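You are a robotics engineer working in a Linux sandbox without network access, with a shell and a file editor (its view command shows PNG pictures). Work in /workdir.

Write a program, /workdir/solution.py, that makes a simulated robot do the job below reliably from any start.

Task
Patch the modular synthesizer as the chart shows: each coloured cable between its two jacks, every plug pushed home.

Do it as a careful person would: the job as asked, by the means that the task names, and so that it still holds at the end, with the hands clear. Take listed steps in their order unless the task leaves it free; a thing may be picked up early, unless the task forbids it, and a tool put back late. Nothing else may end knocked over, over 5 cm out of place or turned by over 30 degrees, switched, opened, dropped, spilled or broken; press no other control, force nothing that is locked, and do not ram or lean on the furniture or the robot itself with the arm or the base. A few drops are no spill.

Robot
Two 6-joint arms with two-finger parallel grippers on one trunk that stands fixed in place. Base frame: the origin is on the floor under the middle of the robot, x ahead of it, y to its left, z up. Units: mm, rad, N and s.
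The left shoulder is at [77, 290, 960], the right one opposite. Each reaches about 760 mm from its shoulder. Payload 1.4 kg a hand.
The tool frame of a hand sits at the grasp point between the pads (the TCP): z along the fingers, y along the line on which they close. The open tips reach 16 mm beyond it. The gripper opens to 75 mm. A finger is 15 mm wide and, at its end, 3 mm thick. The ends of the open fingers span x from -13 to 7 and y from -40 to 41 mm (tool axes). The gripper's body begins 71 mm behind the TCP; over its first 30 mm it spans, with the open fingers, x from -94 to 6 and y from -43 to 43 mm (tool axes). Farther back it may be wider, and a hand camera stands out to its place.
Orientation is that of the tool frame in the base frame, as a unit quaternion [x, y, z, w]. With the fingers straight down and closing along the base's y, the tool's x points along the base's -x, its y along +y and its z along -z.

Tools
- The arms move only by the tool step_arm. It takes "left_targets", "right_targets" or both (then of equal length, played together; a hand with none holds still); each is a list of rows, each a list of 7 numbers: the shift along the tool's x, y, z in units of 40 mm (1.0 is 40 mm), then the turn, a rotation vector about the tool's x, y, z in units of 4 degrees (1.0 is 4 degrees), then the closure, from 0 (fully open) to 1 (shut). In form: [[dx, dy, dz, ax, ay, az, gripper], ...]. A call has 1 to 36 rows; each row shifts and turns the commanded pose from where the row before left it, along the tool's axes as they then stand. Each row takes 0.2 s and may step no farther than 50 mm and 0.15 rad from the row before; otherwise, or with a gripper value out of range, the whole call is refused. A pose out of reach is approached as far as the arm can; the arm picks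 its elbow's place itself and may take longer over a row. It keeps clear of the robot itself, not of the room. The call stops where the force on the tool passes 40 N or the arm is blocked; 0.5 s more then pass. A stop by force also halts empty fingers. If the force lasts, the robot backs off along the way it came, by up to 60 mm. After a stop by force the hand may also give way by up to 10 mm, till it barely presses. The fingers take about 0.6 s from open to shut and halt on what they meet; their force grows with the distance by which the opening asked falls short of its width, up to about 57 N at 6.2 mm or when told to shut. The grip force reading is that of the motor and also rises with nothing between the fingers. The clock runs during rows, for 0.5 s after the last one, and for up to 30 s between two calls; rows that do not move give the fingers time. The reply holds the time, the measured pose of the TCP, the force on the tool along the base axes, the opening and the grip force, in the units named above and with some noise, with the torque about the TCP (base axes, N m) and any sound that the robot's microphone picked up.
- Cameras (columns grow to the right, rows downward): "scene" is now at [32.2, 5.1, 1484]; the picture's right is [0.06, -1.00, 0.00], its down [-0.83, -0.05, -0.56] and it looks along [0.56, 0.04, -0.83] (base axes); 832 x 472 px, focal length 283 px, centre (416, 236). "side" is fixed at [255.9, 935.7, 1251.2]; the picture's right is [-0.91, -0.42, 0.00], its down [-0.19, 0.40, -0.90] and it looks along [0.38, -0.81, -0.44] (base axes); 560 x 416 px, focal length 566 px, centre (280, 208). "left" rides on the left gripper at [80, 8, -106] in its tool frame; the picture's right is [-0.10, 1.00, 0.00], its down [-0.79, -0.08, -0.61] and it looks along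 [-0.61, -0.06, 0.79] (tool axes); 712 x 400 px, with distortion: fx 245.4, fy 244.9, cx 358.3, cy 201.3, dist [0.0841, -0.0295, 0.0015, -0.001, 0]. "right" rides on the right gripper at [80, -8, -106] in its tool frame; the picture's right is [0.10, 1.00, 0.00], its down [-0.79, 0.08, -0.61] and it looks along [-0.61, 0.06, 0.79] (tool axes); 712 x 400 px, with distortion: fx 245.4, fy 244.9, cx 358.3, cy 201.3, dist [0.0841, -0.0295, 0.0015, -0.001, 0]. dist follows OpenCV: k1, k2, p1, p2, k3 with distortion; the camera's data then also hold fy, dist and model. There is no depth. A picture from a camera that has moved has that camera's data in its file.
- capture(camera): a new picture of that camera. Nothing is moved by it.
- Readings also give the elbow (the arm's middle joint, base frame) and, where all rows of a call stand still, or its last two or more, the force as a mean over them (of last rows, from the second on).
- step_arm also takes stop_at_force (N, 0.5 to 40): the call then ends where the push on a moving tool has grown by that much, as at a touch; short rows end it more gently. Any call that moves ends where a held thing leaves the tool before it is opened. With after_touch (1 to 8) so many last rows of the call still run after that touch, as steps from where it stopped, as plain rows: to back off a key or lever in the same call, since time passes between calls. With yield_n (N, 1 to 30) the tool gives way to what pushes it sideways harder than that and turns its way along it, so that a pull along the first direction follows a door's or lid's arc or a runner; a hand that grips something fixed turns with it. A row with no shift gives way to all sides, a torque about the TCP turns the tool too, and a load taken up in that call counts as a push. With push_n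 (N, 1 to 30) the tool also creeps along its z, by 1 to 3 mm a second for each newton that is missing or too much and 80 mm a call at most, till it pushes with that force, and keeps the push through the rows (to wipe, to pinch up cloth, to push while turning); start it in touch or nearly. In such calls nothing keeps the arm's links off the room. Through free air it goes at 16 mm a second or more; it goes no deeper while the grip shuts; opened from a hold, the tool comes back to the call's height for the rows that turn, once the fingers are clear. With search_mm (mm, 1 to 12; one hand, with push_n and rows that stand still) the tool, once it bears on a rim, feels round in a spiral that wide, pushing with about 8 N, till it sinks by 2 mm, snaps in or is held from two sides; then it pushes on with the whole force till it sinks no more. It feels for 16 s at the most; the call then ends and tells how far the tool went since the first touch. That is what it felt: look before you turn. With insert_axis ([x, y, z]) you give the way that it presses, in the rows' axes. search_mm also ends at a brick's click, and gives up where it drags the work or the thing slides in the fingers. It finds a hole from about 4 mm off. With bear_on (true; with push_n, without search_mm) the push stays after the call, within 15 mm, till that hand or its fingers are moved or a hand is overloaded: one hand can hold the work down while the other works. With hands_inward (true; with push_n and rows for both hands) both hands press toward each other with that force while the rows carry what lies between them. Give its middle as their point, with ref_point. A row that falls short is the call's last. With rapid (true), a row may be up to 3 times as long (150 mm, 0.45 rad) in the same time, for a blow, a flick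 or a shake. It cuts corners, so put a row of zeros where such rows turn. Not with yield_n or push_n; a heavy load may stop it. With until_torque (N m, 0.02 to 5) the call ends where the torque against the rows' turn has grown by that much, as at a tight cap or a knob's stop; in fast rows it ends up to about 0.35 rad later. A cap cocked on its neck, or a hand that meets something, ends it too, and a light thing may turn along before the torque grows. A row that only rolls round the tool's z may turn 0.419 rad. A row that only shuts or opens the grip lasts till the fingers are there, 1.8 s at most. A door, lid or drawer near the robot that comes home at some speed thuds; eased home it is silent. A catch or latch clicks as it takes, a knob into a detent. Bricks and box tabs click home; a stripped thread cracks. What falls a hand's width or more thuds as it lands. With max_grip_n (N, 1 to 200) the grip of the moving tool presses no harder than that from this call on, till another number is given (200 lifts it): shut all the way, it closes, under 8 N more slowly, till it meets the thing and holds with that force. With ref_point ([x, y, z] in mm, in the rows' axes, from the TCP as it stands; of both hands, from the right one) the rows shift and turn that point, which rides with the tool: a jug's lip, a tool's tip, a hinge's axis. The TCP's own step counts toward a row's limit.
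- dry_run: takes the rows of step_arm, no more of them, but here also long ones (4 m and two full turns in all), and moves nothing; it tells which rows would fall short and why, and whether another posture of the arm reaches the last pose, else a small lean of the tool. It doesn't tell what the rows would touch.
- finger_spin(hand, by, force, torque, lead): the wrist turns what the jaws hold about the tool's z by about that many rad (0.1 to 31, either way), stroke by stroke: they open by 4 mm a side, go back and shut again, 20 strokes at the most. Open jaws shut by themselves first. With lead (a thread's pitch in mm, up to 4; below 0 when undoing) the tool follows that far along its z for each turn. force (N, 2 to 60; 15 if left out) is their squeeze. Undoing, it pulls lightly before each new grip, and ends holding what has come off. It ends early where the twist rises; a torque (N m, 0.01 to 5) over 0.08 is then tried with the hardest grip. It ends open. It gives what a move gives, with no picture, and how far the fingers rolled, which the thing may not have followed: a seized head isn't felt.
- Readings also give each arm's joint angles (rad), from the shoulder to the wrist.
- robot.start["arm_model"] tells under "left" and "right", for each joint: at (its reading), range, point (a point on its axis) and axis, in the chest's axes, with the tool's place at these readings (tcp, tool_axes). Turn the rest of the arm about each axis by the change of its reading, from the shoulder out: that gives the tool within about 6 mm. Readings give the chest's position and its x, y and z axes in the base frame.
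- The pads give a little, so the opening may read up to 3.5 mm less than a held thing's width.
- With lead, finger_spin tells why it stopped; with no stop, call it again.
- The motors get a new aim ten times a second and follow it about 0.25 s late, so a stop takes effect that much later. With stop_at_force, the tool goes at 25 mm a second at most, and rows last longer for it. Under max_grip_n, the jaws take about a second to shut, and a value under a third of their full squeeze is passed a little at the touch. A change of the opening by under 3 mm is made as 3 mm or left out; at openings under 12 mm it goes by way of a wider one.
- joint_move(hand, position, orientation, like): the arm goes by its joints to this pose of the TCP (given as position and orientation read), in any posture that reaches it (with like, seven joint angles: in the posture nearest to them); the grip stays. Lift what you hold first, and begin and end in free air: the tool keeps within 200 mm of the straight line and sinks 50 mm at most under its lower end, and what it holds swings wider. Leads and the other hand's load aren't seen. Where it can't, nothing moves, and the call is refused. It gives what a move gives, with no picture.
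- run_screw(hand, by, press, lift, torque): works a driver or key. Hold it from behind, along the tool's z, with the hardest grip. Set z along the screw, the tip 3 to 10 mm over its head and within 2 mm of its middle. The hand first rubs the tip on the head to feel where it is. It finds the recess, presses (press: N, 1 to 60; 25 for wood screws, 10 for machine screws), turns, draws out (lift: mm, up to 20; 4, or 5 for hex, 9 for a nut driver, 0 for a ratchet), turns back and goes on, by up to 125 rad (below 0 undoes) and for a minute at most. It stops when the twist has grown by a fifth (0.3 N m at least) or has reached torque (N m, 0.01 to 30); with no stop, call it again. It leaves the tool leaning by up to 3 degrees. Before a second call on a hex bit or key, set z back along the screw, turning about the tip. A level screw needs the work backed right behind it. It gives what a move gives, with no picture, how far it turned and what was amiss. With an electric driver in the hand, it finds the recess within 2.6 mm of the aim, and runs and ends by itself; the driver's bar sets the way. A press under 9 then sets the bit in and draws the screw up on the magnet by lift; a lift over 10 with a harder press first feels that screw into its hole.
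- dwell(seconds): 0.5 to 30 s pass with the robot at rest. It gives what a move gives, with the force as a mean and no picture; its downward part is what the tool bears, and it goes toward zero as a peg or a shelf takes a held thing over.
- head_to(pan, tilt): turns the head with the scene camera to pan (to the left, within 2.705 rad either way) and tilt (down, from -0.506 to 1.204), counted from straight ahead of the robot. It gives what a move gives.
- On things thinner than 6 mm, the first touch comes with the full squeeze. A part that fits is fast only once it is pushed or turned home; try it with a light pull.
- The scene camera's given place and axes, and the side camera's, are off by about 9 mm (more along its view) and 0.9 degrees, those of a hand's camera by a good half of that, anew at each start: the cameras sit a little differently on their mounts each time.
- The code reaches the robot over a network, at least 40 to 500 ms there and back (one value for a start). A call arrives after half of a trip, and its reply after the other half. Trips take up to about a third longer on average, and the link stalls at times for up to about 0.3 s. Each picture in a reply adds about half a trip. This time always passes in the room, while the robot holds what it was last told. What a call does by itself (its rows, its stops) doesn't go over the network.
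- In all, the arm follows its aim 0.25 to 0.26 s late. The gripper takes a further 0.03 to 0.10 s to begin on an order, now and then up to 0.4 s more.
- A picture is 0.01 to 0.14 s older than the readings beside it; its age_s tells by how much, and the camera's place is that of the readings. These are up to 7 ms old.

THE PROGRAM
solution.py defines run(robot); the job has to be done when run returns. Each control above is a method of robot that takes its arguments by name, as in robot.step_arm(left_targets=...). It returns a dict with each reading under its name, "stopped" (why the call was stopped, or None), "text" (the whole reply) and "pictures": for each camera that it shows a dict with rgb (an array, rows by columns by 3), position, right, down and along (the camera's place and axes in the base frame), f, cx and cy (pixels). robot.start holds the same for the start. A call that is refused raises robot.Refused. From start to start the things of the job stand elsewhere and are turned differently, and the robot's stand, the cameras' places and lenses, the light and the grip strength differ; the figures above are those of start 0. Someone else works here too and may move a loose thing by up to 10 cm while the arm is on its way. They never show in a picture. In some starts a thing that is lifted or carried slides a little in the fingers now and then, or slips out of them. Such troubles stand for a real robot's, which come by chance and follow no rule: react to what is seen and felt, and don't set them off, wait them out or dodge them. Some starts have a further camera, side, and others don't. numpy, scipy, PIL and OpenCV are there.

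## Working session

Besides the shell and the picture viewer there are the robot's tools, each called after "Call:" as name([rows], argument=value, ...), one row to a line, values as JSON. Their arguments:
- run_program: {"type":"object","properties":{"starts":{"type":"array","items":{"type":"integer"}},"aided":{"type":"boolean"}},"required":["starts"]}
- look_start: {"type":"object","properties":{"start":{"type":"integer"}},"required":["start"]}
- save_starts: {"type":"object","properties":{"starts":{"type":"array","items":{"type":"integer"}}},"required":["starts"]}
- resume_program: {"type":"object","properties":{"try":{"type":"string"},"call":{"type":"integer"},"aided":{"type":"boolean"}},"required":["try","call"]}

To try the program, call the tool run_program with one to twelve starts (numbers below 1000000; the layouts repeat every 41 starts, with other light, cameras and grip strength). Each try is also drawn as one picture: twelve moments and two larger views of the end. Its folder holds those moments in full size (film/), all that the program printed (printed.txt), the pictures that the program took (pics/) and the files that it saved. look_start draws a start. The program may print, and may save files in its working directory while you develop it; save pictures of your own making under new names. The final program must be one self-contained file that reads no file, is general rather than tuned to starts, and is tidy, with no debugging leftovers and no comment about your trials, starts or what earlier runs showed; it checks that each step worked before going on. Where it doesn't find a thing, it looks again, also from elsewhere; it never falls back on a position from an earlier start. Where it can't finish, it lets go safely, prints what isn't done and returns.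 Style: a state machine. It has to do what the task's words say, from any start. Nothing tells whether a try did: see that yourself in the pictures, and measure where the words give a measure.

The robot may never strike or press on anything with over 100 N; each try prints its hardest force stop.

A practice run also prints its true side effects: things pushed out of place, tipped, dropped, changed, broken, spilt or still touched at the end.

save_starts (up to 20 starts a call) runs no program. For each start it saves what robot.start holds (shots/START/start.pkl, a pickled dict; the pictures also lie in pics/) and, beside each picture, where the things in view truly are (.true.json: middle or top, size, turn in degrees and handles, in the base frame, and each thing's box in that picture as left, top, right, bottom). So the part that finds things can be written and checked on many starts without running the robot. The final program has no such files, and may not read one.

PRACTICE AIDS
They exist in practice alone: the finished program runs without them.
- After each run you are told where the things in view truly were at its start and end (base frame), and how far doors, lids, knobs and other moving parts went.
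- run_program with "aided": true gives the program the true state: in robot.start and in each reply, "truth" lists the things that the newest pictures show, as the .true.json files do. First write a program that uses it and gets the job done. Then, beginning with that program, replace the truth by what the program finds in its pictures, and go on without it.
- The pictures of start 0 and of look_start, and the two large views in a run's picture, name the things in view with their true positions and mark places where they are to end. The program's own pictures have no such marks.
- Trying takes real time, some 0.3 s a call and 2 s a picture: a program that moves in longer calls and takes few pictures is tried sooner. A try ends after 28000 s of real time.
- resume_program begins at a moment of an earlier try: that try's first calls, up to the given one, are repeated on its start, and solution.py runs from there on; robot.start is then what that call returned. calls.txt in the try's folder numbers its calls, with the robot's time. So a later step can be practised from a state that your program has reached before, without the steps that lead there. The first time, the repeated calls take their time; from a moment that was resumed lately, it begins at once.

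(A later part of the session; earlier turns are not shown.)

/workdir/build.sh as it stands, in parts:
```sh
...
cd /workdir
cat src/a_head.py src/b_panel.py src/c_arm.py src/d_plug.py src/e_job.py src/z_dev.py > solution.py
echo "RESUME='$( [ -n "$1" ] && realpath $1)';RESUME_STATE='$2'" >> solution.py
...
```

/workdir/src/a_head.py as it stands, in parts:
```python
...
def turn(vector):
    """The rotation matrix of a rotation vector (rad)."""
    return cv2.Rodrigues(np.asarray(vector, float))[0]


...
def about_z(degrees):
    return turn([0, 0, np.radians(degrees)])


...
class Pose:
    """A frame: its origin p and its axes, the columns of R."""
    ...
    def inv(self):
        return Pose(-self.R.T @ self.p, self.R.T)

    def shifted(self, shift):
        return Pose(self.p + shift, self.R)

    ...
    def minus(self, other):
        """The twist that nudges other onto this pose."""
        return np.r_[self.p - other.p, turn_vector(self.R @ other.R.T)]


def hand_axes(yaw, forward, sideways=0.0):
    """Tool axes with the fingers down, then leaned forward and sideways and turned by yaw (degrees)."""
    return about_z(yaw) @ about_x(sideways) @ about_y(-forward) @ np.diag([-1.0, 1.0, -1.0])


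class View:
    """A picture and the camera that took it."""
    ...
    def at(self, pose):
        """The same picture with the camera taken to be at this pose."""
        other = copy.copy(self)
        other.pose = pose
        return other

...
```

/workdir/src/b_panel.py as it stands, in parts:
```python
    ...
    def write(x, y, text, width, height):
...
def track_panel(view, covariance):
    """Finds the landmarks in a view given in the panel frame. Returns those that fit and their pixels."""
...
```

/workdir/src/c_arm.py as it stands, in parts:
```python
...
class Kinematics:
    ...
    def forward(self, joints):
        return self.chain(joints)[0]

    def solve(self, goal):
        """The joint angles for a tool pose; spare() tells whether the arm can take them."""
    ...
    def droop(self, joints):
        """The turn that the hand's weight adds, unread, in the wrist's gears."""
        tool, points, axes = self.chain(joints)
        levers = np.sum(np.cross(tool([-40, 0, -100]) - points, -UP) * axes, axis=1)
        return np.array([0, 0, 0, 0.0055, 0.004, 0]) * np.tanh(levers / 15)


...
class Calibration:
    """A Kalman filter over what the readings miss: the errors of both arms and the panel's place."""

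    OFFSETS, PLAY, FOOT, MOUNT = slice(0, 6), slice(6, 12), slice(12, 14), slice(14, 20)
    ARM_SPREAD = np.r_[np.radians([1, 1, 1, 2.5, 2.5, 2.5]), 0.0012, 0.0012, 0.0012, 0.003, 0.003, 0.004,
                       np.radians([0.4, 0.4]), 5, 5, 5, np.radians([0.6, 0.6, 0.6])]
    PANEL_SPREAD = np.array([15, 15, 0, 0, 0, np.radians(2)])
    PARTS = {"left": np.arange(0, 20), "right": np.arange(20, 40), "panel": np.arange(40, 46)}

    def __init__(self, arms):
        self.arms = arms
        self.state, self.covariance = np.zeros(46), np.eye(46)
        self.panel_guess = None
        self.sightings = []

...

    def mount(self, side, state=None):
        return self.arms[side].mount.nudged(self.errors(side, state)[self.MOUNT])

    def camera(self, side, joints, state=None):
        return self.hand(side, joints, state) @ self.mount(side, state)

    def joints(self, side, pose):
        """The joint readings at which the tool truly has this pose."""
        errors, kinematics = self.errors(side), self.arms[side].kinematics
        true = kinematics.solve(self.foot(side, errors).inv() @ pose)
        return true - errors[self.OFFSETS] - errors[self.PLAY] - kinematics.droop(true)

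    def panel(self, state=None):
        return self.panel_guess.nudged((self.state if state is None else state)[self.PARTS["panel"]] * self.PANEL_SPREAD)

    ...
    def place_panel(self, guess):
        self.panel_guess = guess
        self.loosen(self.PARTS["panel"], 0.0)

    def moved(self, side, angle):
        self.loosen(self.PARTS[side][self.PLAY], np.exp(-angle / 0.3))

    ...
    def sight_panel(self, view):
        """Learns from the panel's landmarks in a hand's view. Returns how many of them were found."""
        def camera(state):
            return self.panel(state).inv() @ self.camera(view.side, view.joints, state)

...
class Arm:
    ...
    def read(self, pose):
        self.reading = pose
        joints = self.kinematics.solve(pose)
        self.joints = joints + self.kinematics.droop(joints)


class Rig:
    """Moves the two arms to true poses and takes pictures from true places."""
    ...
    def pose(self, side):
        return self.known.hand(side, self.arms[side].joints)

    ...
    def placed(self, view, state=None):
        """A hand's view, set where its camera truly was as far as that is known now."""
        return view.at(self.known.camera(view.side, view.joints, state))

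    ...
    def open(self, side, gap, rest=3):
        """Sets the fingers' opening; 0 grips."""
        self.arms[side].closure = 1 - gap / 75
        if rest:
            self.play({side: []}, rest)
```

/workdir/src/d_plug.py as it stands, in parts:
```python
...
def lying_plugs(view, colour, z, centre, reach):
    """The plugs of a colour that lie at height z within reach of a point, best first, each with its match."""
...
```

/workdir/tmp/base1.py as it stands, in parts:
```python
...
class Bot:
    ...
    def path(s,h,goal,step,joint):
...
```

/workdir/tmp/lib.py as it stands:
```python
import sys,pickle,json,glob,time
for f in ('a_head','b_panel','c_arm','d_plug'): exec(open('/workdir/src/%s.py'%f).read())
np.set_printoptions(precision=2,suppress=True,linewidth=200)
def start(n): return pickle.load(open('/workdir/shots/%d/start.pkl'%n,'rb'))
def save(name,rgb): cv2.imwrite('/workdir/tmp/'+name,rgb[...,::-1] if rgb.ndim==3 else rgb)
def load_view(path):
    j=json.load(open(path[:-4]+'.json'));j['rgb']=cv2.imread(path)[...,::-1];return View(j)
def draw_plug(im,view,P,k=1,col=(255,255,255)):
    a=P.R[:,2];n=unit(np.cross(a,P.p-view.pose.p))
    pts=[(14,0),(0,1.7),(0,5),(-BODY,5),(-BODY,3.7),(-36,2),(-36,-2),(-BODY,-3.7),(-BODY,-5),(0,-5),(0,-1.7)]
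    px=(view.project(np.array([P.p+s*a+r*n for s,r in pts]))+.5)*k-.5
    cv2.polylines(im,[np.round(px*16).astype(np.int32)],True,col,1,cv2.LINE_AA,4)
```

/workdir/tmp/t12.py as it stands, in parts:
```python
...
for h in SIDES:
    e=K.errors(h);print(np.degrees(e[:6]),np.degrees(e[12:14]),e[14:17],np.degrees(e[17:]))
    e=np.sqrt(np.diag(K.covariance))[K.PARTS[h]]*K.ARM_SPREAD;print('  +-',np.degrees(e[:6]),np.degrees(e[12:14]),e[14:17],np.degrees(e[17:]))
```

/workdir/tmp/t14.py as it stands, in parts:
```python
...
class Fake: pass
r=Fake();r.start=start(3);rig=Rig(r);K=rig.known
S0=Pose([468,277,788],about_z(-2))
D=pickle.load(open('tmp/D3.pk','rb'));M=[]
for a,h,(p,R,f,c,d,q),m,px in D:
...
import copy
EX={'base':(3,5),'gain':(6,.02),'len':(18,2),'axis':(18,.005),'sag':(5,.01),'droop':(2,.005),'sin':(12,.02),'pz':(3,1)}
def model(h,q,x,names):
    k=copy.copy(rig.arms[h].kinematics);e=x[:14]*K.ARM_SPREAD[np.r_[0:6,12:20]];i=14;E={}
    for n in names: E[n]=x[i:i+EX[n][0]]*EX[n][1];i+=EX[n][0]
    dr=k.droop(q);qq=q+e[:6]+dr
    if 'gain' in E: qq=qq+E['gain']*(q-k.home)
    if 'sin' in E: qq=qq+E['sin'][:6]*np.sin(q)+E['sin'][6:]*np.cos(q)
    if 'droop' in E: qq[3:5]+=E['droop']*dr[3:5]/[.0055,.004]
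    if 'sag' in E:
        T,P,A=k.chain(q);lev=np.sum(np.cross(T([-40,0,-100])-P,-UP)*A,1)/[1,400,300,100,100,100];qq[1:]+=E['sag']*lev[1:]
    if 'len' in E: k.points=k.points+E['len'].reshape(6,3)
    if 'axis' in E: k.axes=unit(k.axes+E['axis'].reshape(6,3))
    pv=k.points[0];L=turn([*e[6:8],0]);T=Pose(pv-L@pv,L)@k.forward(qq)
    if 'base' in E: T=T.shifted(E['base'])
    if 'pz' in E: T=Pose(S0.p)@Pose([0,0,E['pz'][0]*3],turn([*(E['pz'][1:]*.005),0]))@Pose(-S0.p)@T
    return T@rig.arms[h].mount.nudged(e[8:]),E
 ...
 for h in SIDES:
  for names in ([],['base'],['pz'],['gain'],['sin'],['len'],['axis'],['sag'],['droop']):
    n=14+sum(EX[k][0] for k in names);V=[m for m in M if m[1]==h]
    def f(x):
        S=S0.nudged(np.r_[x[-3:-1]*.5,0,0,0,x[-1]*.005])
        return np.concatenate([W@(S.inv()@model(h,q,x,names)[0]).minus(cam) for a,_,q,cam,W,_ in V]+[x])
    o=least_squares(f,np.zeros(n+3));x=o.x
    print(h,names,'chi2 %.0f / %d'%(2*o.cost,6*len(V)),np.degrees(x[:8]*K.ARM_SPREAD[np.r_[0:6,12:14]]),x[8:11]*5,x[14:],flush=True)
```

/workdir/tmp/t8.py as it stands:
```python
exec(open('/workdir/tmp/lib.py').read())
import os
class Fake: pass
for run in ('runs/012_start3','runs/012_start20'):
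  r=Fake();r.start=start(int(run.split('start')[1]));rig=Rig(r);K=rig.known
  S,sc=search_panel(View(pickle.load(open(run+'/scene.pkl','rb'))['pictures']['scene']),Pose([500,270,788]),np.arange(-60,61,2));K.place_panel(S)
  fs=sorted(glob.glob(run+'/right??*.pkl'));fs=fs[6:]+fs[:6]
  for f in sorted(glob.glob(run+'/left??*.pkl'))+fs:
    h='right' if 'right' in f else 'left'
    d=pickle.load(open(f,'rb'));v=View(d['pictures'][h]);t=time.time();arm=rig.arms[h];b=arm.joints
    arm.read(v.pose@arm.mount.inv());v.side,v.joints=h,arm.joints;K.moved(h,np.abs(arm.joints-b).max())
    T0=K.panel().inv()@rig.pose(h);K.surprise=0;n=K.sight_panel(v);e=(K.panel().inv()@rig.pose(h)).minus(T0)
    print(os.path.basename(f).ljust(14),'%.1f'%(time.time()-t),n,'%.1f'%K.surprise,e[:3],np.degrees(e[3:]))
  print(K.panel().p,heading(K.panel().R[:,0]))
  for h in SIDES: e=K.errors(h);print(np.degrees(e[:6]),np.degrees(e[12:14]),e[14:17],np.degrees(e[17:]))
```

```bash
cd /workdir; cat > tmp/t15.py <<'E'
exec(open('/workdir/tmp/lib.py').read())
import os
class Fake: pass
r=Fake();r.start=start(20);rig=Rig(r);K=rig.known
K.place_panel(Pose([491,366,788],about_z(-3)));K.covariance[40:,40:]*=.002
V=[(f,View(pickle.load(open(f,'rb'))['pictures']['right' if 'right' in f else 'left'])) for f in sorted(glob.glob('runs/012_start20/*t??.pkl'))]
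V=V[:26]+V[32:]+V[26:32]
D=[]
for f,v in V:
    h='right' if 'right' in f else 'left';arm=rig.arms[h]
    arm.read(v.pose@arm.mount.inv());v.side,v.joints=h,arm.joints;K.moved(h,9)
    cam=K.panel().inv()@K.camera(h,v.joints)
    root=np.diag([6,6,6,.03,.03,.03]) if len(D) else np.diag([12,12,12,.05,.05,.05])
    m,p=track_panel(v.at(cam),root@root*(4 if sum(d[1]==h for d in D)<3 else 1))
    K.surprise=0;T0=K.panel().inv()@rig.pose(h);n=K.sight_panel(v);e=(K.panel().inv()@rig.pose(h)).minus(T0)
    if len(m)>=6 and n: D.append((os.path.basename(f),h,v,m,p))
    print(f[-11:],n,len(m),'%.1f'%K.surprise,end=' | ')
pickle.dump([(a,h,(v.pose.p,v.pose.R,v.focal,v.centre,v.dist,v.joints),m,p) for a,h,v,m,p in D],open('tmp/D20.pk','wb'))
E
python3 tmp/t15.py; grep -h -A3 "knob" shots/{3,20}/pics/*.true.json | grep -o '"name": "modular[^}]*"handles"' | sort -u
python3 - <<'E'
s=open('/workdir/tmp/t14.py').read()
s=s.replace("r.start=start(3)","N=int(sys.argv[1]);r.start=start(N)").replace("S0=Pose([468,277,788],about_z(-2))","S0={3:Pose([468,277,788],about_z(-2)),20:Pose([491,366,788],about_z(-3))}[N]").replace("'tmp/D3.pk'","'tmp/D%d.pk'%N")
s=s.replace("'pz':(3,1)}","'pz':(3,1),'split':(5,.03),'scale':(1,1),'tool':(6,1)}")
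s=s.replace("    if 'base' in E","""    if 'split' in E: T=Pose((Pose(pv-L@pv,L)@k.forward(qq+np.r_[E['split'],0])).p,T.R)
    if 'scale' in E: T=Pose(T.p+E['scale']*(k.forward(q).p-T.p),T.R)
    if 'tool' in E: T=T@Pose(E['tool'][:3]*5,turn(E['tool'][3:]*.03))
    if 'base' in E""")
s=s.replace("([],['base'],['pz'],['gain'],['sin'],['len'],['axis'],['sag'],['droop'])","([],['base'],['split'],['scale'],['tool'],['len'])").replace("x[-3:-1]*.5,0,0,0,x[-1]*.005","x[-3:-1]*1,0,0,0,x[-1]*.008")
open('/workdir/tmp/t14.py','w').write(s)
E
(python3 tmp/t14.py 3 > tmp/o3.txt &  python3 tmp/t14.py 20 > tmp/o20.txt; wait); echo; cat tmp/o3.txt tmp/o20.txt
```

```text
/left00.pkl 18 18 3.9 | /left01.pkl 17 17 6.3 | /left02.pkl 16 16 3.6 | /left03.pkl 20 20 12.1 | /left04.pkl 21 21 9.7 | /left05.pkl 22 22 7.5 | /left06.pkl 19 19 2.8 | /left07.pkl 22 22 10.4 | /left08.pkl 16 16 10.6 | /left09.pkl 14 14 5.1 | /left10.pkl 19 19 5.1 | /left11.pkl 0 5 0.0 | /left12.pkl 17 17 8.5 | /left13.pkl 22 22 7.8 | /left14.pkl 20 21 18.7 | /left15.pkl 12 12 7.9 | /left16.pkl 19 19 6.9 | /left17.pkl 20 20 2.6 | /left18.pkl 17 17 2.5 | /left19.pkl 15 15 1.5 | /left20.pkl 21 21 7.2 | /left21.pkl 19 20 6.3 | /left22.pkl 18 18 5.2 | /left23.pkl 15 15 3.5 | /left24.pkl 13 13 1.7 | /left25.pkl 16 15 10.4 | right06.pkl 14 15 2.5 | right07.pkl 18 18 5.2 | right08.pkl 21 21 2.2 | right09.pkl 15 15 3.2 | right10.pkl 19 19 3.8 | right11.pkl 15 15 2.0 | right12.pkl 16 16 1.0 | right13.pkl 20 20 2.9 | right14.pkl 13 13 1.5 | right15.pkl 18 18 1.8 | right00.pkl 0 5 0.0 | right01.pkl 17 17 4.6 | right02.pkl 7 7 6.8 | right03.pkl 17 17 1.6 | right04.pkl 18 19 3.8 | right05.pkl 18 19 7.2 | "name": "modular gain knob", "centre": [499.0, 143.0, 796.0], "handles"
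"name": "modular gain knob", "centre": [521.0, 233.0, 796.0], "handles"

left [] chi2 116 / 210 [-0.25  0.19 -0.02  0.12  0.52  3.69 -0.02 -0.3 ] [4.71 1.92 0.23] [-0.98 -0.17  0.64]
left ['base'] chi2 110 / 210 [-0.05  0.24  0.09 -0.04  0.51  3.69 -0.02 -0.28] [4.78 1.88 0.41] [ 0.22  0.31  0.2  -0.04 -0.06  0.19]
left ['split'] chi2 113 / 210 [-0.18  0.08  0.05  0.15  0.52  3.72 -0.02 -0.29] [4.74 1.92 0.35] [-0.03  0.03 -0.02 -0.07  0.02 -0.87 -0.14  0.55]
left ['scale'] chi2 116 / 210 [-0.25  0.19 -0.02  0.12  0.52  3.69 -0.03 -0.3 ] [4.71 1.9  0.22] [ 0.01 -0.98 -0.19  0.64]
left ['tool'] chi2 114 / 210 [-0.25  0.19 -0.02  0.12  0.52  2.54 -0.02 -0.3 ] [ 2.01  0.6  -0.16] [ 0.4   0.11 -0.03 -0.01 -0.22 -0.73 -0.98 -0.17  0.64]
left ['len'] chi2 108 / 210 [-0.24  0.19 -0.05  0.16  0.47  3.69  0.02 -0.29] [3.87 2.02 0.26] [ 0.45  0.04  0.   -0.11  0.07  0.15  0.01 -0.01  0.17  0.14 -0.09  0.02  0.08  0.13  0.04  0.46  0.1   0.   -0.36 -0.2   0.61]
right [] chi2 171 / 132 [-1.44  1.36  0.29  3.61 -0.97  4.64 -0.42 -1.36] [0.01 3.69 7.27] [-2.86 -2.91 -3.06]
right ['base'] chi2 147 / 132 [-0.76  1.42  0.48  3.47 -0.96  4.64 -0.34 -1.4 ] [0.05 3.53 7.24] [ 1.91 -0.28  0.15 -0.38  0.06 -1.59]
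right ['split'] chi2 159 / 132 [-1.2   0.87  0.63  3.78 -0.72  4.72 -0.34 -1.21] [0.09 3.37 7.52] [-0.18  0.25 -0.17 -0.2  -0.3  -2.56 -2.54 -2.97]
right ['scale'] chi2 170 / 132 [-1.47  1.38  0.31  3.58 -1.    4.63 -0.44 -1.39] [0.02 3.74 7.46] [ 0.02 -2.64 -2.58 -3.07]
right ['tool'] chi2 169 / 132 [-1.44  1.35  0.29  3.61 -0.97  3.31 -0.42 -1.36] [0.02 2.28 3.66] [-0.01  0.46  0.73  0.03  0.01  0.79 -2.85 -2.9  -3.06]
right ['len'] chi2 125 / 132 [-1.26  1.63 -0.42  4.06 -0.73  4.72 -0.37 -1.21] [-0.22  3.66  6.34] [ 0.51  0.61  0.04  0.41  0.2  -0.82  0.19  0.09  0.59  0.49  0.24  0.17  0.33 -0.71  0.98  0.15  0.02  0.   -1.06 -0.38 -3.07]
left [] chi2 206 / 150 [ 1.27  0.54  0.8  -2.3   3.08 -1.73 -0.3  -1.2 ] [-4.7  -0.39  9.36] [6.8  1.2  0.02]
left ['base'] chi2 128 / 150 [ 1.11  0.75  0.87 -2.67  3.   -1.72 -0.28 -1.06] [-4.87 -0.68 10.6 ] [-1.49 -0.46  0.74  0.3   0.09  0.35]
left ['split'] chi2 202 / 150 [ 1.32  0.19  0.27 -1.42  3.02 -1.68 -0.25 -1.18] [-4.71 -0.46  9.41] [-0.    0.19  0.33 -0.52  0.11  6.72  1.21 -0.01]
left ['scale'] chi2 205 / 150 [ 1.25  0.52  0.79 -2.26  3.05 -1.72 -0.28 -1.2 ] [-4.71 -0.54  9.54] [-0.04  6.92  1.24  0.07]
left ['tool'] chi2 204 / 150 [ 1.27  0.54  0.79 -2.29  3.08 -1.2  -0.3  -1.2 ] [-2.13 -0.    4.85] [-0.42 -0.    0.97 -0.01  0.15  0.33  6.81  1.21  0.02]
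left ['len'] chi2 131 / 150 [ 1.29  0.02  1.44 -2.47  2.92 -1.61 -0.17 -1.08] [-2.8  -1.08  9.22] [-1.88 -0.26 -0.08 -1.09  0.33  0.73  0.43 -0.13 -0.04 -0.68  0.2  -0.2  -0.25 -0.81  0.09 -0.96 -0.17 -0.01  2.09  0.46  0.11]
right [] chi2 59 / 90 [-0.96  0.3   0.09  1.56 -1.66 -0.03 -0.65 -0.67] [ 2.09  1.19 -2.17] [-0.18 -0.22  0.25]
right ['base'] chi2 58 / 90 [-0.89  0.51  0.13  1.3  -1.6  -0.   -0.66 -0.63] [ 2.07  1.19 -1.87] [ 0.06 -0.12  0.51 -0.01  0.02  0.26]
right ['split'] chi2 53 / 90 [-0.48  0.32  0.31  1.42 -1.35  0.12 -0.57 -0.59] [ 2.15  0.42 -1.84] [-0.3  -0.03 -0.04 -0.19 -0.15  0.35  0.43  0.58]
right ['scale'] chi2 58 / 90 [-1.    0.33  0.18  1.48 -1.7  -0.04 -0.66 -0.7 ] [ 2.11  1.06 -2.16] [ 0.07 -0.05  0.06  0.22]
right ['tool'] chi2 57 / 90 [-0.96  0.3   0.09  1.55 -1.65 -0.02 -0.65 -0.66] [ 1.44  0.3  -0.8 ] [ 0.29  0.06 -0.16  0.2   0.24 -0.02 -0.17 -0.21  0.25]
right ['len'] chi2 53 / 90 [-0.91  0.41  0.14  1.47 -1.52 -0.01 -0.6  -0.61] [ 0.71  0.93 -1.73] [-1.07 -0.5   0.    0.17  0.1   0.21 -0.52 -0.32 -0.31  0.1   0.06 -0.29  0.19 -0.32  0.21  0.68 -0.06  0.    0.25  0.48  0.11]
```

```bash
cd /workdir; python3 - <<'E'
s=open('/workdir/tmp/t14.py').read()
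s=s.replace("'tool':(6,1)}","'tool':(6,1),**{'l%d'%i:(3,10) for i in range(6)}}")
s=s.replace("    if 'split' in E: T","""    Rl=np.eye(3)
    for j in range(6):
        if 'l%d'%j in E: T=T.shifted(Rl@E['l%d'%j])
        Rl=Rl@turn(k.axes[j]*(qq[j]-k.ahead[j]*0-k.home[j]))
    if 'split' in E: T""")
s=s.replace("([],['base'],['split'],['scale'],['tool'],['len'])","(['l0'],['l1'],['l2'],['l3'],['l4'],['l5'],['l0','sag'],['l0','gain'],['l0','axis'],['l0','len'])")
s=s.replace("x[14:],flush=True)","""x[14:],flush=True)
    if names==['l0']:
      k=rig.arms[h].kinematics;sg=1 if h=='left' else -1
      for P in (k.tool,Pose([300,sg*300,960],hand_axes(0,0)),Pose([450,sg*300,850],hand_axes(0,0)),Pose([450,sg*100,800],hand_axes(0,0)),Pose([450,sg*300,950],hand_axes(0,60))):
        q=k.solve(P);xx=x.copy();xx[8:14]=0;print('    ',P.p,(model(h,q,xx,names)[0]@rig.arms[h].mount.inv()).p-P.p)""")
open('/workdir/tmp/t14.py','w').write(s)
E
(OMP_NUM_THREADS=1 python3 tmp/t14.py 3 > tmp/o3.txt &  OMP_NUM_THREADS=1 python3 tmp/t14.py 20 > tmp/o20.txt; wait); echo; cat tmp/o3.txt tmp/o20.txt | cut -c1-230
```

```text
left ['l0'] chi2 110 / 210 [ 0.    0.25  0.1  -0.04  0.51  3.69 -0.02 -0.28] [4.78 1.87 0.41] [ 0.12  0.2   0.1  -0.01 -0.02  0.07]
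     [315.4 112.  977.8] [1.8  0.52 0.45]
     [300. 300. 960.] [1.13 0.67 0.81]
     [450. 300. 850.] [1.12 0.62 0.93]
     [450. 100. 800.] [1.82 0.84 0.63]
     [450. 300. 950.] [-0.18  0.66 -0.12]
left ['l1'] chi2 111 / 210 [-0.27  0.27  0.02 -0.01  0.5   3.68 -0.01 -0.28] [4.77 1.87 0.37] [-0.03  0.01  0.09 -1.13 -0.18  0.66]
left ['l2'] chi2 111 / 210 [-0.26  0.11  0.09  0.09  0.51  3.68 -0.02 -0.28] [4.75 1.87 0.57] [ 0.04 -0.03  0.04 -0.8  -0.19  0.64]
left ['l3'] chi2 113 / 210 [-0.28  0.23  0.02  0.04  0.51  3.68 -0.02 -0.3 ] [4.74 1.87 0.15] [-0.04  0.01  0.02 -1.34 -0.17  0.67]
left ['l4'] chi2 111 / 210 [-0.28  0.22 -0.03  0.1   0.51  3.68 -0.02 -0.28] [4.79 1.86 0.66] [ 0.02 -0.03  0.06 -0.73 -0.2   0.67]
left ['l5'] chi2 112 / 210 [-0.22  0.12  0.06  0.11  0.48  3.71  0.01 -0.29] [4.75 1.85 0.27] [ 0.06  0.   -0.01 -0.86 -0.16  0.6 ]
left ['l0', 'sag'] chi2 108 / 210 [-0.   -0.04  0.13  0.04  0.5   3.69 -0.01 -0.25] [4.78 1.87 0.29] [ 0.13  0.2   0.05  0.35 -0.09  0.01 -0.13  0.19 -0.01 -0.02  0.07]
left ['l0', 'gain'] chi2 106 / 210 [ 0.03 -0.02  0.13  0.08  0.5   3.66 -0.01 -0.18] [4.81 1.87 0.29] [ 0.16  0.19  0.03  0.06  0.16 -0.    0.    0.08 -0.03 -0.02 -0.02  0.08]
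left ['l0', 'axis'] chi2 105 / 210 [ 0.03  0.21  0.11 -0.07  0.6   3.74 -0.04 -0.25] [4.82 1.83 0.15] [ 0.12  0.2   0.09  0.2   0.09  0.    0.45 -0.28  0.01 -0.31  0.19 -0.1  -0.62  0.39 -0.09  0.03  0.04 -0.17  0.4   0.38 -0.   -
left ['l0', 'len'] chi2 107 / 210 [ 0.    0.16  0.09  0.05  0.47  3.7   0.02 -0.29] [4.2  1.75 0.32] [ 0.1   0.22  0.05  0.22 -0.09  0.   -0.22  0.14  0.04 -0.03  0.02  0.    0.11 -0.07  0.   -0.03 -0.05 -0.01  0.3  -0.05  0.   -0
right ['l0'] chi2 142 / 132 [-0.32  1.42  0.48  3.47 -0.96  4.64 -0.33 -1.41] [0.06 3.52 7.22] [ 1.42 -0.44  0.07 -0.14  0.04 -0.65]
     [ 289.  -167.2 1026.5] [-1.55 -5.17  0.93]
     [ 300. -300.  960.] [-2.96  0.98  2.64]
     [ 450. -300.  850.] [-3.37 -0.5   2.71]
     [ 450. -100.  800.] [-1.54 -9.84  0.36]
     [ 450. -300.  950.] [ -0.02  -0.04 -13.99]
right ['l1'] chi2 155 / 132 [-1.2   1.33  0.56  3.46 -0.83  4.79 -0.37 -1.36] [0.06 3.63 8.06] [ 0.29 -0.07  0.14 -1.65 -1.26 -2.96]
right ['l2'] chi2 141 / 132 [-1.21  1.1   0.65  3.62 -0.84  4.77 -0.37 -1.35] [0.08 3.64 8.11] [ 0.28 -0.07  0.21 -1.54 -1.11 -2.93]
right ['l3'] chi2 160 / 132 [-1.19  1.29  0.61  3.41 -0.85  4.82 -0.39 -1.37] [0.05 3.73 7.62] [ 0.18 -0.16  0.15 -2.24 -2.09 -2.96]
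right ['l4'] chi2 159 / 132 [-1.14  1.48  0.14  3.65 -0.83  4.79 -0.42 -1.3 ] [0.02 3.57 8.03] [ 0.2  -0.2   0.11 -2.29 -2.2  -2.87]
right ['l5'] chi2 154 / 132 [-1.52  1.28  0.3   3.68 -0.82  4.56 -0.36 -1.22] [0.05 3.55 1.56] [ 0.02  0.2  -0.63 -2.31 -2.05 -3.27]
right ['l0', 'sag'] chi2 126 / 132 [-0.33  0.33  0.39  3.58 -0.99  4.64 -0.51 -1.26] [0.04 3.51 7.07] [ 1.43 -0.42 -0.04  1.01  0.09  0.17 -1.01 -0.01 -0.14  0.04 -0.65]
right ['l0', 'gain'] chi2 118 / 132 [-0.34  0.93  0.09  3.89 -1.04  4.65 -0.65 -1.2 ] [0.08 3.53 7.63] [ 1.34 -0.53  0.12  0.03  0.52  0.39  0.1   0.34 -0.01 -0.13  0.05 -0.63]
right ['l0', 'axis'] chi2 116 / 132 [-0.34  0.91  0.38  3.6  -0.65  4.61 -0.19 -0.82] [0.14 3.39 6.79] [ 1.41 -0.44 -0.   -1.98  0.68 -0.02 -0.35 -0.17  0.24 -0.09 -0.05  0.51 -0.4  -0.2  -0.84  0.35 -0.72  0.19  0.24 -0.57 -0.   
right ['l0', 'len'] chi2 112 / 132 [-0.18  1.3   0.06  3.96 -0.71  4.71 -0.3  -1.22] [0.57 3.43 6.42] [ 1.41 -0.57  0.02 -0.39  0.12  0.01 -0.12 -0.06 -0.74  0.35  0.17  0.42  0.37  0.18  0.02  0.34 -0.71  0.8  -0.23 -0.09 -0.   -
left ['l0'] chi2 126 / 150 [ 1.07  0.76  0.86 -2.68  3.   -1.72 -0.28 -1.05] [-4.87 -0.68 10.63] [-0.77 -0.27  0.38  0.08  0.03  0.44]
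     [341.3 202.9 977. ] [-0.11 -0.45  0.48]
     [300. 300. 960.] [-0.67  2.92  0.46]
     [450. 300. 850.] [-0.84 -0.37  1.38]
     [450. 100. 800.] [-1.11 -3.28  0.89]
     [450. 300. 950.] [-6.17  0.21  7.7 ]
left ['l1'] chi2 149 / 150 [ 1.19  1.14  0.12 -2.27  3.01 -1.74 -0.29 -1.11] [-4.53 -0.58  8.45] [-0.47  0.12  0.09  4.27  0.77  0.15]
left ['l2'] chi2 198 / 150 [ 1.36  0.72  0.64 -2.33  3.07 -1.7  -0.31 -1.16] [-4.74 -0.51 10.02] [-0.04  0.09  0.13  7.31  1.33 -0.11]
left ['l3'] chi2 151 / 150 [ 1.22  0.71 -0.31 -1.38  3.03 -1.73 -0.31 -1.12] [-4.6  -0.67  8.87] [-0.26  0.06 -0.44  4.72  0.85  0.11]
left ['l4'] chi2 194 / 150 [ 1.3   0.78  0.57 -2.33  3.03 -1.69 -0.27 -1.16] [-4.62 -0.49 10.23] [-0.02  0.03  0.18  7.29  1.28  0.02]
left ['l5'] chi2 196 / 150 [ 1.37  0.44  0.9  -2.31  2.97 -1.62 -0.18 -1.16] [-4.74 -0.57  2.81] [ 0.08  0.1  -0.67  6.78  1.22 -0.01]
left ['l0', 'sag'] chi2 119 / 150 [ 1.06  0.14  0.84 -2.49  2.96 -1.72 -0.24 -0.96] [-4.87 -0.66 10.33] [-0.74 -0.26  0.25  0.73 -0.02 -0.08 -0.3   0.19  0.07  0.03  0.44]
left ['l0', 'gain'] chi2 115 / 150 [ 1.06  0.31  0.88 -2.46  3.   -1.75 -0.29 -0.89] [-4.75 -0.69  9.87] [-0.7  -0.25  0.17 -0.02  0.17 -0.11 -0.01  0.15 -0.05  0.07  0.02  0.44]
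left ['l0', 'axis'] chi2 111 / 150 [ 1.16  0.4   0.85 -2.65  3.1  -1.74 -0.2  -0.68] [-4.99 -0.75 10.67] [-0.8  -0.28  0.4   0.88 -0.36  0.   -0.1   0.02  1.05  0.83 -0.26  0.5   0.32 -0.1  -0.5  -0.09 -0.29  0.34  0.04  0.46  0. 
left ['l0', 'len'] chi2 117 / 150 [ 1.11  0.7   0.59 -2.34  2.92 -1.65 -0.19 -1.04] [-4.27 -0.31  9.29] [-0.67 -0.21  0.09  0.06 -0.14 -0.   -0.18  0.05  0.33  0.17 -0.05  0.13 -0.24  0.07 -0.06 -0.06 -0.17  0.37 -0.24  0.22 -0.  
right ['l0'] chi2 57 / 90 [-0.85  0.58  0.12  1.22 -1.57  0.01 -0.67 -0.61] [ 2.05  1.21 -1.74] [ 0.06 -0.12  0.34 -0.01  0.01  0.32]
     [ 312.8 -117.8  977.6] [-4.12 -3.05  2.07]
     [ 300. -300.  960.] [-5.14  0.45  4.25]
     [ 450. -300.  850.] [-5.21 -3.05  4.38]
     [ 450. -100.  800.] [-3.51 -7.1   2.03]
     [ 450. -300.  950.] [-4.78 -1.98 -1.96]
right ['l1'] chi2 55 / 90 [-0.54  0.2   0.27  1.57 -1.34  0.14 -0.55 -0.6 ] [ 2.16  1.23 -2.27] [ 0.36 -0.28 -0.02  0.39  0.54  0.46]
right ['l2'] chi2 56 / 90 [-0.54  0.22  0.19  1.58 -1.37  0.16 -0.59 -0.6 ] [ 2.1   1.33 -2.15] [ 0.28 -0.33  0.06  0.18  0.22  0.45]
right ['l3'] chi2 54 / 90 [-0.55  0.19  0.26  1.6  -1.36  0.16 -0.56 -0.63] [ 2.15  1.25 -2.22] [ 0.37 -0.27 -0.02  0.47  0.66  0.44]
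right ['l4'] chi2 54 / 90 [-0.58  0.29  0.2   1.54 -1.35  0.12 -0.58 -0.57] [ 2.04  1.13 -1.67] [ 0.32 -0.24  0.04  0.35  0.5   0.41]
right ['l5'] chi2 56 / 90 [-0.93  0.32  0.24  1.5  -1.62 -0.05 -0.61 -0.67] [ 2.19  0.89 -0.46] [0.15 0.06 0.15 0.33 0.56 0.27]
right ['l0', 'sag'] chi2 56 / 90 [-0.85  0.66  0.03  1.02 -1.58 -0.   -0.7  -0.57] [ 2.    1.21 -1.62] [ 0.06 -0.11  0.31 -0.23  0.17  0.53 -0.36  0.11 -0.01  0.01  0.32]
right ['l0', 'gain'] chi2 46 / 90 [-1.07  0.67  0.25  1.08 -1.4   0.01 -0.6  -0.44] [ 2.08  1.18 -0.62] [ 0.11 -0.18  0.32  0.78 -0.31  0.13 -0.33  0.32 -0.08 -0.01  0.02  0.37]
right ['l0', 'axis'] chi2 53 / 90 [-0.9   0.56  0.09  1.2  -1.59  0.06 -0.52 -0.5 ] [ 2.09  1.28 -1.66] [ 0.04 -0.13  0.32 -0.72  0.08 -0.   -0.49 -0.3  -0.46  0.24  0.14 -0.94  0.34  0.21  0.22  0.16 -0.25 -0.18 -0.32 -0.11 -0.  
right ['l0', 'len'] chi2 50 / 90 [-0.77  0.74 -0.23  1.43 -1.43  0.05 -0.63 -0.53] [ 0.01  1.7  -1.07] [-0.12 -0.44  0.15 -1.09 -0.12  0.    0.38  0.23 -0.13 -0.74 -0.45 -0.07  0.26  0.16 -0.11  0.19 -0.31  0.25  0.99  0.26  0.01 
```

```bash
cd /workdir; python3 - <<'E'
s=open('src/c_arm.py').read()
old=s[s.index("    OFFSETS, PLAY, FOOT"):s.index("    def mount(self, side")]
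new='''    OFFSETS, PLAY, GAINS, MOUNT, SHIFT, LEAN = (slice(i, i + n) for i, n in
                                                ((0, 6), (6, 6), (12, 6), (18, 6), (24, 3), (27, 2)))
    ARM_SPREAD = np.r_[np.radians([1, 1, 1, 2.7, 2.7, 2.7]), 0.0012, 0.0012, 0.0012, 0.003, 0.003, 0.004,
                       0.002, 0.006, 0.006, 0.004, 0.005, 0.002, 5, 5, 5, np.radians([0.6, 0.6, 0.6]),
                       3.5, 3.5, 3.5, np.radians([0.7, 0.7])]
    PANEL_SPREAD = np.array([15, 15, 0, 0, 0, np.radians(2)])
    PARTS = {"left": np.arange(0, 29), "right": np.arange(29, 58), "panel": np.arange(58, 64)}

    def __init__(self, arms):
        self.arms = arms
        self.state, self.covariance = np.zeros(64), np.eye(64)
        self.panel_guess = None
        self.sightings = []

    def errors(self, side, state=None):
        return (self.state if state is None else state)[self.PARTS[side]] * self.ARM_SPREAD

    def foot(self, side, errors):
        """How the whole arm is displaced, given that the tool's place is read about right in its home posture."""
        kinematics, lean = self.arms[side].kinematics, turn([*errors[self.LEAN], 0])
        at_home = kinematics.forward(kinematics.home + errors[self.OFFSETS])
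        return Pose(kinematics.tool.p + errors[self.SHIFT] - lean @ at_home.p, lean)

    def slips(self, side, errors, joints):
        return errors[self.OFFSETS] + errors[self.PLAY] + errors[self.GAINS] * (joints - self.arms[side].kinematics.home)

    def hand(self, side, joints, state=None):
        """The tool's true pose at these joint angles (readings with their droop)."""
        errors = self.errors(side, state)
        return self.foot(side, errors) @ self.arms[side].kinematics.forward(joints + self.slips(side, errors, joints))

'''
s=s.replace(old,new)
s=s.replace("return true - errors[self.OFFSETS] - errors[self.PLAY] - kinematics.droop(true)","return true - self.slips(side, errors, true - errors[self.OFFSETS]) - kinematics.droop(true)")
s=s.replace("self.state, self.covariance = np.zeros(46), np.eye(46)","self.state, self.covariance = np.zeros_like(anchor), np.eye(len(anchor))")
open('src/c_arm.py','w').write(s)
s=open('tmp/t12.py').read()
s=s.replace("np.degrees(e[12:14]),e[14:17],np.degrees(e[17:])","e[12:18]*100,e[18:21],np.degrees(e[21:24]),e[24:27],np.degrees(e[27:])").replace("[40:,40:]","[58:,58:]")
s+='''
for f in sorted(glob.glob(run+'/p_*right.png')):
    n=int(os.path.basename(f)[2:5])
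    if not last<n<last+10: continue
    v=load_view(f);arm=rig.arms['right'];arm.read(v.pose@arm.mount.inv());v.side,v.joints='right',arm.joints;v=rig.placed(v)
    print(n,[(P.p,s) for P,s in lying_plugs(v,'green',754,[400,0],120)],rig.pose('right')([6,0,16]))
'''
open('tmp/t12.py','w').write(s)
E
python3 tmp/t12.py runs/014_start3 36 490 275 -2; sed -i 's/np.degrees(e\[12:14\]),e\[14:17\],np.degrees(e\[17:\])/e[12:18]*100,e[18:21],np.degrees(e[21:24]),e[24:27],np.degrees(e[27:])/' tmp/t8.py; python3 tmp/t8.py | cut -c1-170 | awk 'NR%2==0 || !/pkl/'
```

```text
4 left 22 2.2 [19.67 -1.04  0.73] [-0.25 -1.29  3.63] rms px 0.20 [-0.    0.   -0.   -0.01  0.    0.01] 0.046
6 left 22 3.7 [8.24 4.76 0.94] [-0.31 -0.44 -0.33] rms px 0.11 [-0.01 -0.   -0.   -0.02 -0.01  0.05] 0.046
8 left 17 0.5 [ 0.19  0.58 -0.12] [-0.24 -0.02 -0.11] rms px 0.19 [ 0.   -0.   -0.   -0.02 -0.02  0.03] 0.025
10 left 14 0.7 [ 0.01 -0.34 -0.6 ] [0.2  0.18 0.2 ] rms px 0.17 [ 0.01 -0.   -0.    0.    0.01 -0.02] 0.02
12 left 18 0.1 [ 0.03 -0.43 -0.07] [-0.08 -0.05  0.02] rms px 0.11 [ 0.   -0.   -0.   -0.01 -0.01  0.03] 0.025
14 left 13 0.4 [-0.1   0.36 -0.03] [-0.08 -0.07 -0.  ] rms px 0.16 [-0.01 -0.   -0.   -0.   -0.   -0.02] 0.041
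16 left 14 2.6 [-0.23  0.25 -0.39] [0.27 0.15 0.07] rms px 0.18 [-0.    0.05  0.03  0.01  0.09  0.06] 0.042
18 left 19 1.9 [-0.24 -0.65 -0.58] [-0.01  0.16 -0.25] rms px 0.20 [ 0.04  0.02  0.01  0.05 -0.02 -0.15] 0.019
20 left 14 2.6 [ 0.73  0.3  -0.24] [-0.08  0.17 -0.02] rms px 0.26 [ 0.01  0.01 -0.03 -0.03  0.03  0.01] 0.027
23 right 22 5.9 [  4.06 -10.5  -13.67] [-2.35  3.6  -4.45] rms px 0.16 [-0.01  0.01  0.    0.01  0.01  0.02] 0.031
25 right 17 4.3 [ 2.96 -2.88 -7.35] [-0.38  0.3   0.77] rms px 0.12 [ 0.01  0.01  0.   -0.02 -0.   -0.05] 0.041
27 right 19 4.0 [-3.41 -3.56 -1.7 ] [-0.41  0.23 -0.11] rms px 0.20 [ 0.03  0.01  0.01  0.05 -0.04  0.05] 0.04
29 right 16 8.6 [-3.45 -1.53  5.08] [ 0.33 -0.23  0.45] rms px 0.22 [ 0.06 -0.02 -0.01 -0.05 -0.12 -0.  ] 0.04
31 right 15 3.7 [1.   1.22 2.27] [ 0.35 -0.15  0.2 ] rms px 0.08 [ 0.02 -0.02 -0.02 -0.07 -0.15 -0.01] 0.043
33 right 22 0.3 [0.02 0.15 0.6 ] [ 0.02 -0.03  0.05] rms px 0.09 [ 0.01 -0.01 -0.01 -0.01 -0.01 -0.02] 0.035
35 right 16 2.8 [ 1.15 -0.05  0.06] [ 0.04 -0.04 -0.05] rms px 0.12 [-0.05  0.03 -0.   -0.1   0.02 -0.03] 0.034
[468.42 279.57 788.  ] -2.0252546097274533
[0.1  0.08 0.01 0.07 0.47 3.79] [-0.03  0.17 -0.03 -0.05  0.13 -0.06] [4.88 1.92 0.5 ] [-0.06 -0.34 -0.17] [1.54 3.09 0.92] [ 0.03 -0.14]
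  +- [0.56 0.3  0.29 0.24 0.11 0.58] [0.16 0.35 0.29 0.28 0.28 0.11] [0.31 1.3  0.71] [0.08 0.09 0.56] [2.79 2.52 0.88] [0.1  0.23]
[-0.2   0.88  0.61  3.35 -1.    4.66] [-0.    0.48  0.21 -0.18  0.44 -0.06] [-0.17  3.13  7.96] [-0.07 -0.02  0.06] [-0.37 -3.31  2.02] [-0.54 -1.14]
  +- [0.55 0.49 0.33 0.34 0.14 0.59] [0.18 0.3  0.31 0.3  0.29 0.14] [0.44 1.32 0.98] [0.13 0.1  0.57] [2.86 2.53 1.5 ] [0.31 0.25]
38 [(array([359.65,  13.38, 754.  ]), 1.0), (array([357.23, -22.65, 754.  ]), 0.9999430179595947)] [418.28 -27.51 842.64]
40 [(array([362.69, -26.28, 754.  ]), 0.8751875758171082), (array([368.39,   9.85, 753.99]), 0.778436005115509)] [343.73  14.87 768.57]
44 [(array([362.48, -27.72, 753.98]), 0.7841026186943054), (array([371.21,   9.39, 753.99]), 0.47181686758995056)] [350.9    8.37 750.26]
left01.pkl     0.2 23 2.3 [ 1.82 -3.83  0.23] [-0.08 -0.17 -0.3 ]
left03.pkl     0.2 22 4.6 [2.72 0.78 2.82] [0.34 0.01 0.22]
left03_1.pkl   0.2 21 9.5 [-2.38 -1.15 -1.  ] [ 0.    0.13 -0.28]
left04.pkl     0.2 17 0.7 [1.61 1.05 0.33] [-0.01 -0.05 -0.02]
left06.pkl     0.1 20 2.7 [ 0.02 -0.48 -0.11] [-0.36  0.1   0.14]
left08.pkl     0.1 10 1.2 [-0.1   0.86  0.3 ] [0.11 0.   0.05]
left10.pkl     0.2 19 1.9 [-0.2   0.73 -0.19] [0.12 0.05 0.05]
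left11_0.pkl   0.2 20 7.3 [0.01 0.28 0.4 ] [ 0.06 -0.08  0.07]
left11_2.pkl   0.2 20 6.1 [-0.14  0.43  0.15] [ 0.03 -0.03  0.12]
left13.pkl     0.2 18 6.4 [-0.62  1.71  0.16] [0.05 0.07 0.31]
left15.pkl     0.2 15 0.5 [0.06 0.08 0.08] [ 0.06 -0.11  0.01]
left17.pkl     0.2 18 0.9 [-0.44  0.1  -0.14] [0.01 0.16 0.04]
left19.pkl     0.2 14 6.3 [ 0.46  1.5  -0.68] [ 0.17 -0.03  0.24]
left19_1.pkl   0.3 14 8.2 [-0.21 -0.3  -0.42] [-0.01  0.   -0.15]
left20.pkl     0.2 16 0.8 [0.13 0.34 0.25] [-0.   -0.01  0.09]
left22.pkl     0.2 18 1.5 [-0.44 -0.52  0.43] [-0.1   0.01 -0.  ]
left24.pkl     0.2 16 2.3 [-0.02  0.62 -0.53] [-0.    0.11  0.2 ]
right03_2.pkl  0.3 11 6.3 [  6.49 -14.02 -18.22] [-0.86  3.   -3.08]
right05.pkl    0.1 19 3.1 [-1.72  2.06 -0.05] [0.02 0.11 0.3 ]
right07.pkl    0.2 20 2.3 [ 0.29 -1.73  0.83] [-0.06  0.08 -0.27]
right09.pkl    0.1 8 1.8 [-0.    1.03 -0.5 ] [ 0.04 -0.09  0.1 ]
right11.pkl    0.2 9 4.9 [ 0.15 -1.78 -0.66] [-0.24  0.03 -0.17]
right11_1.pkl  0.2 9 11.4 [-0.72 -0.2  -0.71] [-0.07  0.17 -0.01]
right12.pkl    0.2 16 2.0 [-0.1  -0.43 -0.8 ] [-0.28 -0.2   0.14]
right14.pkl    0.2 13 3.7 [ 1.08 -0.79  0.7 ] [-0.01 -0.23 -0.15]
right00.pkl    0.1 11 1.0 [-0.48 -0.01  0.2 ] [ 0.06  0.11 -0.05]
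right02.pkl    0.2 9 7.3 [-1.    1.6   0.92] [0.18 0.04 0.29]
right03_0.pkl  0.2 10 10.3 [-0.67  0.75 -0.09] [0.09 0.12 0.09]
[467.78 278.86 788.  ] -2.075852127479394
[0.13 0.03 0.13 0.09 0.54 3.61] [ 0.13  0.35  0.13  0.12  0.1  -0.05] [4.78 1.94 0.55] [ 0.01 -0.38 -0.29] [0.79 2.85 0.72] [-0.01 -0.24]
[-0.25  1.44 -0.16  3.54 -1.16  4.68] [ 0.11  0.01  0.14 -0.02  0.31  0.01] [0.14 3.1  7.07] [-0.01  0.05  0.03] [ 0.27 -2.96  2.92] [-0.85 -1.14]
left01.pkl     0.3 17 2.7 [ 1.53 -4.65 -0.18] [ 0.13 -0.88 -0.47]
left03.pkl     0.3 20 5.4 [-1.97 -2.28  0.84] [ 0.11 -0.34 -0.27]
left03_1.pkl   0.3 20 12.7 [ 0.43  0.58 -0.32] [0.01 0.09 0.1 ]
left04.pkl     0.2 21 5.3 [-2.32 -1.9  -1.24] [-0.36  0.35 -0.09]
left06.pkl     0.2 19 2.0 [-0.16  0.97 -0.65] [0.17 0.09 0.04]
left08.pkl     0.2 16 1.0 [-0.    0.26  0.22] [ 0.12 -0.1   0.03]
left10.pkl     0.2 19 3.6 [ 0.53 -0.28 -0.55] [ 0.01 -0.08 -0.09]
left11_0.pkl   0.1 0 0.0 [0. 0. 0.] [0. 0. 0.]
left11_2.pkl   0.2 6 1.1 [-0.14  0.6   0.58] [ 0.08 -0.09  0.11]
left13.pkl     0.3 22 1.8 [ 0.13 -0.78 -0.39] [-0.01  0.1  -0.12]
left15.pkl     0.2 12 0.9 [0.21 0.51 0.39] [ 0.07 -0.14  0.1 ]
left17.pkl     0.3 20 0.7 [ 0.24  0.02 -0.16] [ 0.04 -0.08 -0.03]
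left19.pkl     0.2 15 0.8 [-0.42  0.53  0.23] [0.08 0.06 0.03]
left19_1.pkl   0.2 15 1.9 [-0.01 -0.25  0.  ] [-0.02  0.04 -0.08]
left20.pkl     0.2 21 6.8 [ 0.14 -1.28 -0.07] [-0.    0.11 -0.25]
left22.pkl     0.2 18 3.7 [ 0.57 -0.52 -0.35] [-0.09 -0.01 -0.27]
left24.pkl     0.3 13 3.8 [-0.05  0.74 -0.4 ] [0.07 0.1  0.24]
right03_2.pkl  0.2 18 1.4 [ 0.66 -5.75 -6.71] [-1.55  1.75  1.42]
right05.pkl    0.2 19 2.8 [-0.46 -0.16 -2.38] [-0.16  0.08  0.19]
right07.pkl    0.2 18 15.8 [-6.56  0.12  2.52] [ 0.3  -0.04  0.26]
right09.pkl    0.2 15 4.4 [ 1.81  0.68 -1.95] [-0.09  0.23  0.04]
right11.pkl    0.2 15 3.0 [ 1.24 -1.15 -0.65] [-0.12 -0.16 -0.22]
right11_1.pkl  0.2 13 15.5 [-0.29  0.25 -1.47] [-0.14  0.05  0.09]
right12.pkl    0.1 16 2.9 [-1.62 -0.12 -0.16] [-0.03  0.2   0.15]
right14.pkl    0.2 13 0.6 [-0.44  0.41 -0.2 ] [-0.02  0.11  0.05]
right00.pkl    0.1 0 0.0 [0. 0. 0.] [0. 0. 0.]
right02.pkl    0.1 7 3.6 [0.75 0.16 1.29] [ 0.21 -0.16 -0.07]
right03_0.pkl  0.2 17 3.3 [0.47 0.   0.03] [ 0.01 -0.11 -0.04]
[488.22 371.09 788.  ] -1.8792448287421109
[ 0.15  0.43  0.95 -2.54  2.97 -1.83] [ 0.05  0.28 -0.23  0.    0.13 -0.08] [-4.79 -0.77  9.81] [-0.07  0.32  0.04] [-0.7   2.75 -0.22] [-0.26 -1.01]
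[ 0.16  0.45  0.24  1.19 -1.48  0.1 ] [ 0.14 -0.01  0.86 -0.21  0.49 -0.07] [ 1.65  1.35 -0.74] [ 0.3   0.38 -0.12] [ 0.42 -2.31  1.63] [-0.87 -0.38]
```

```bash
cd /workdir; G=0.7 python3 tmp/show.py 14 55 77 2 1.25 left,right
```

```text
7 (2000, 1780, 3)
```

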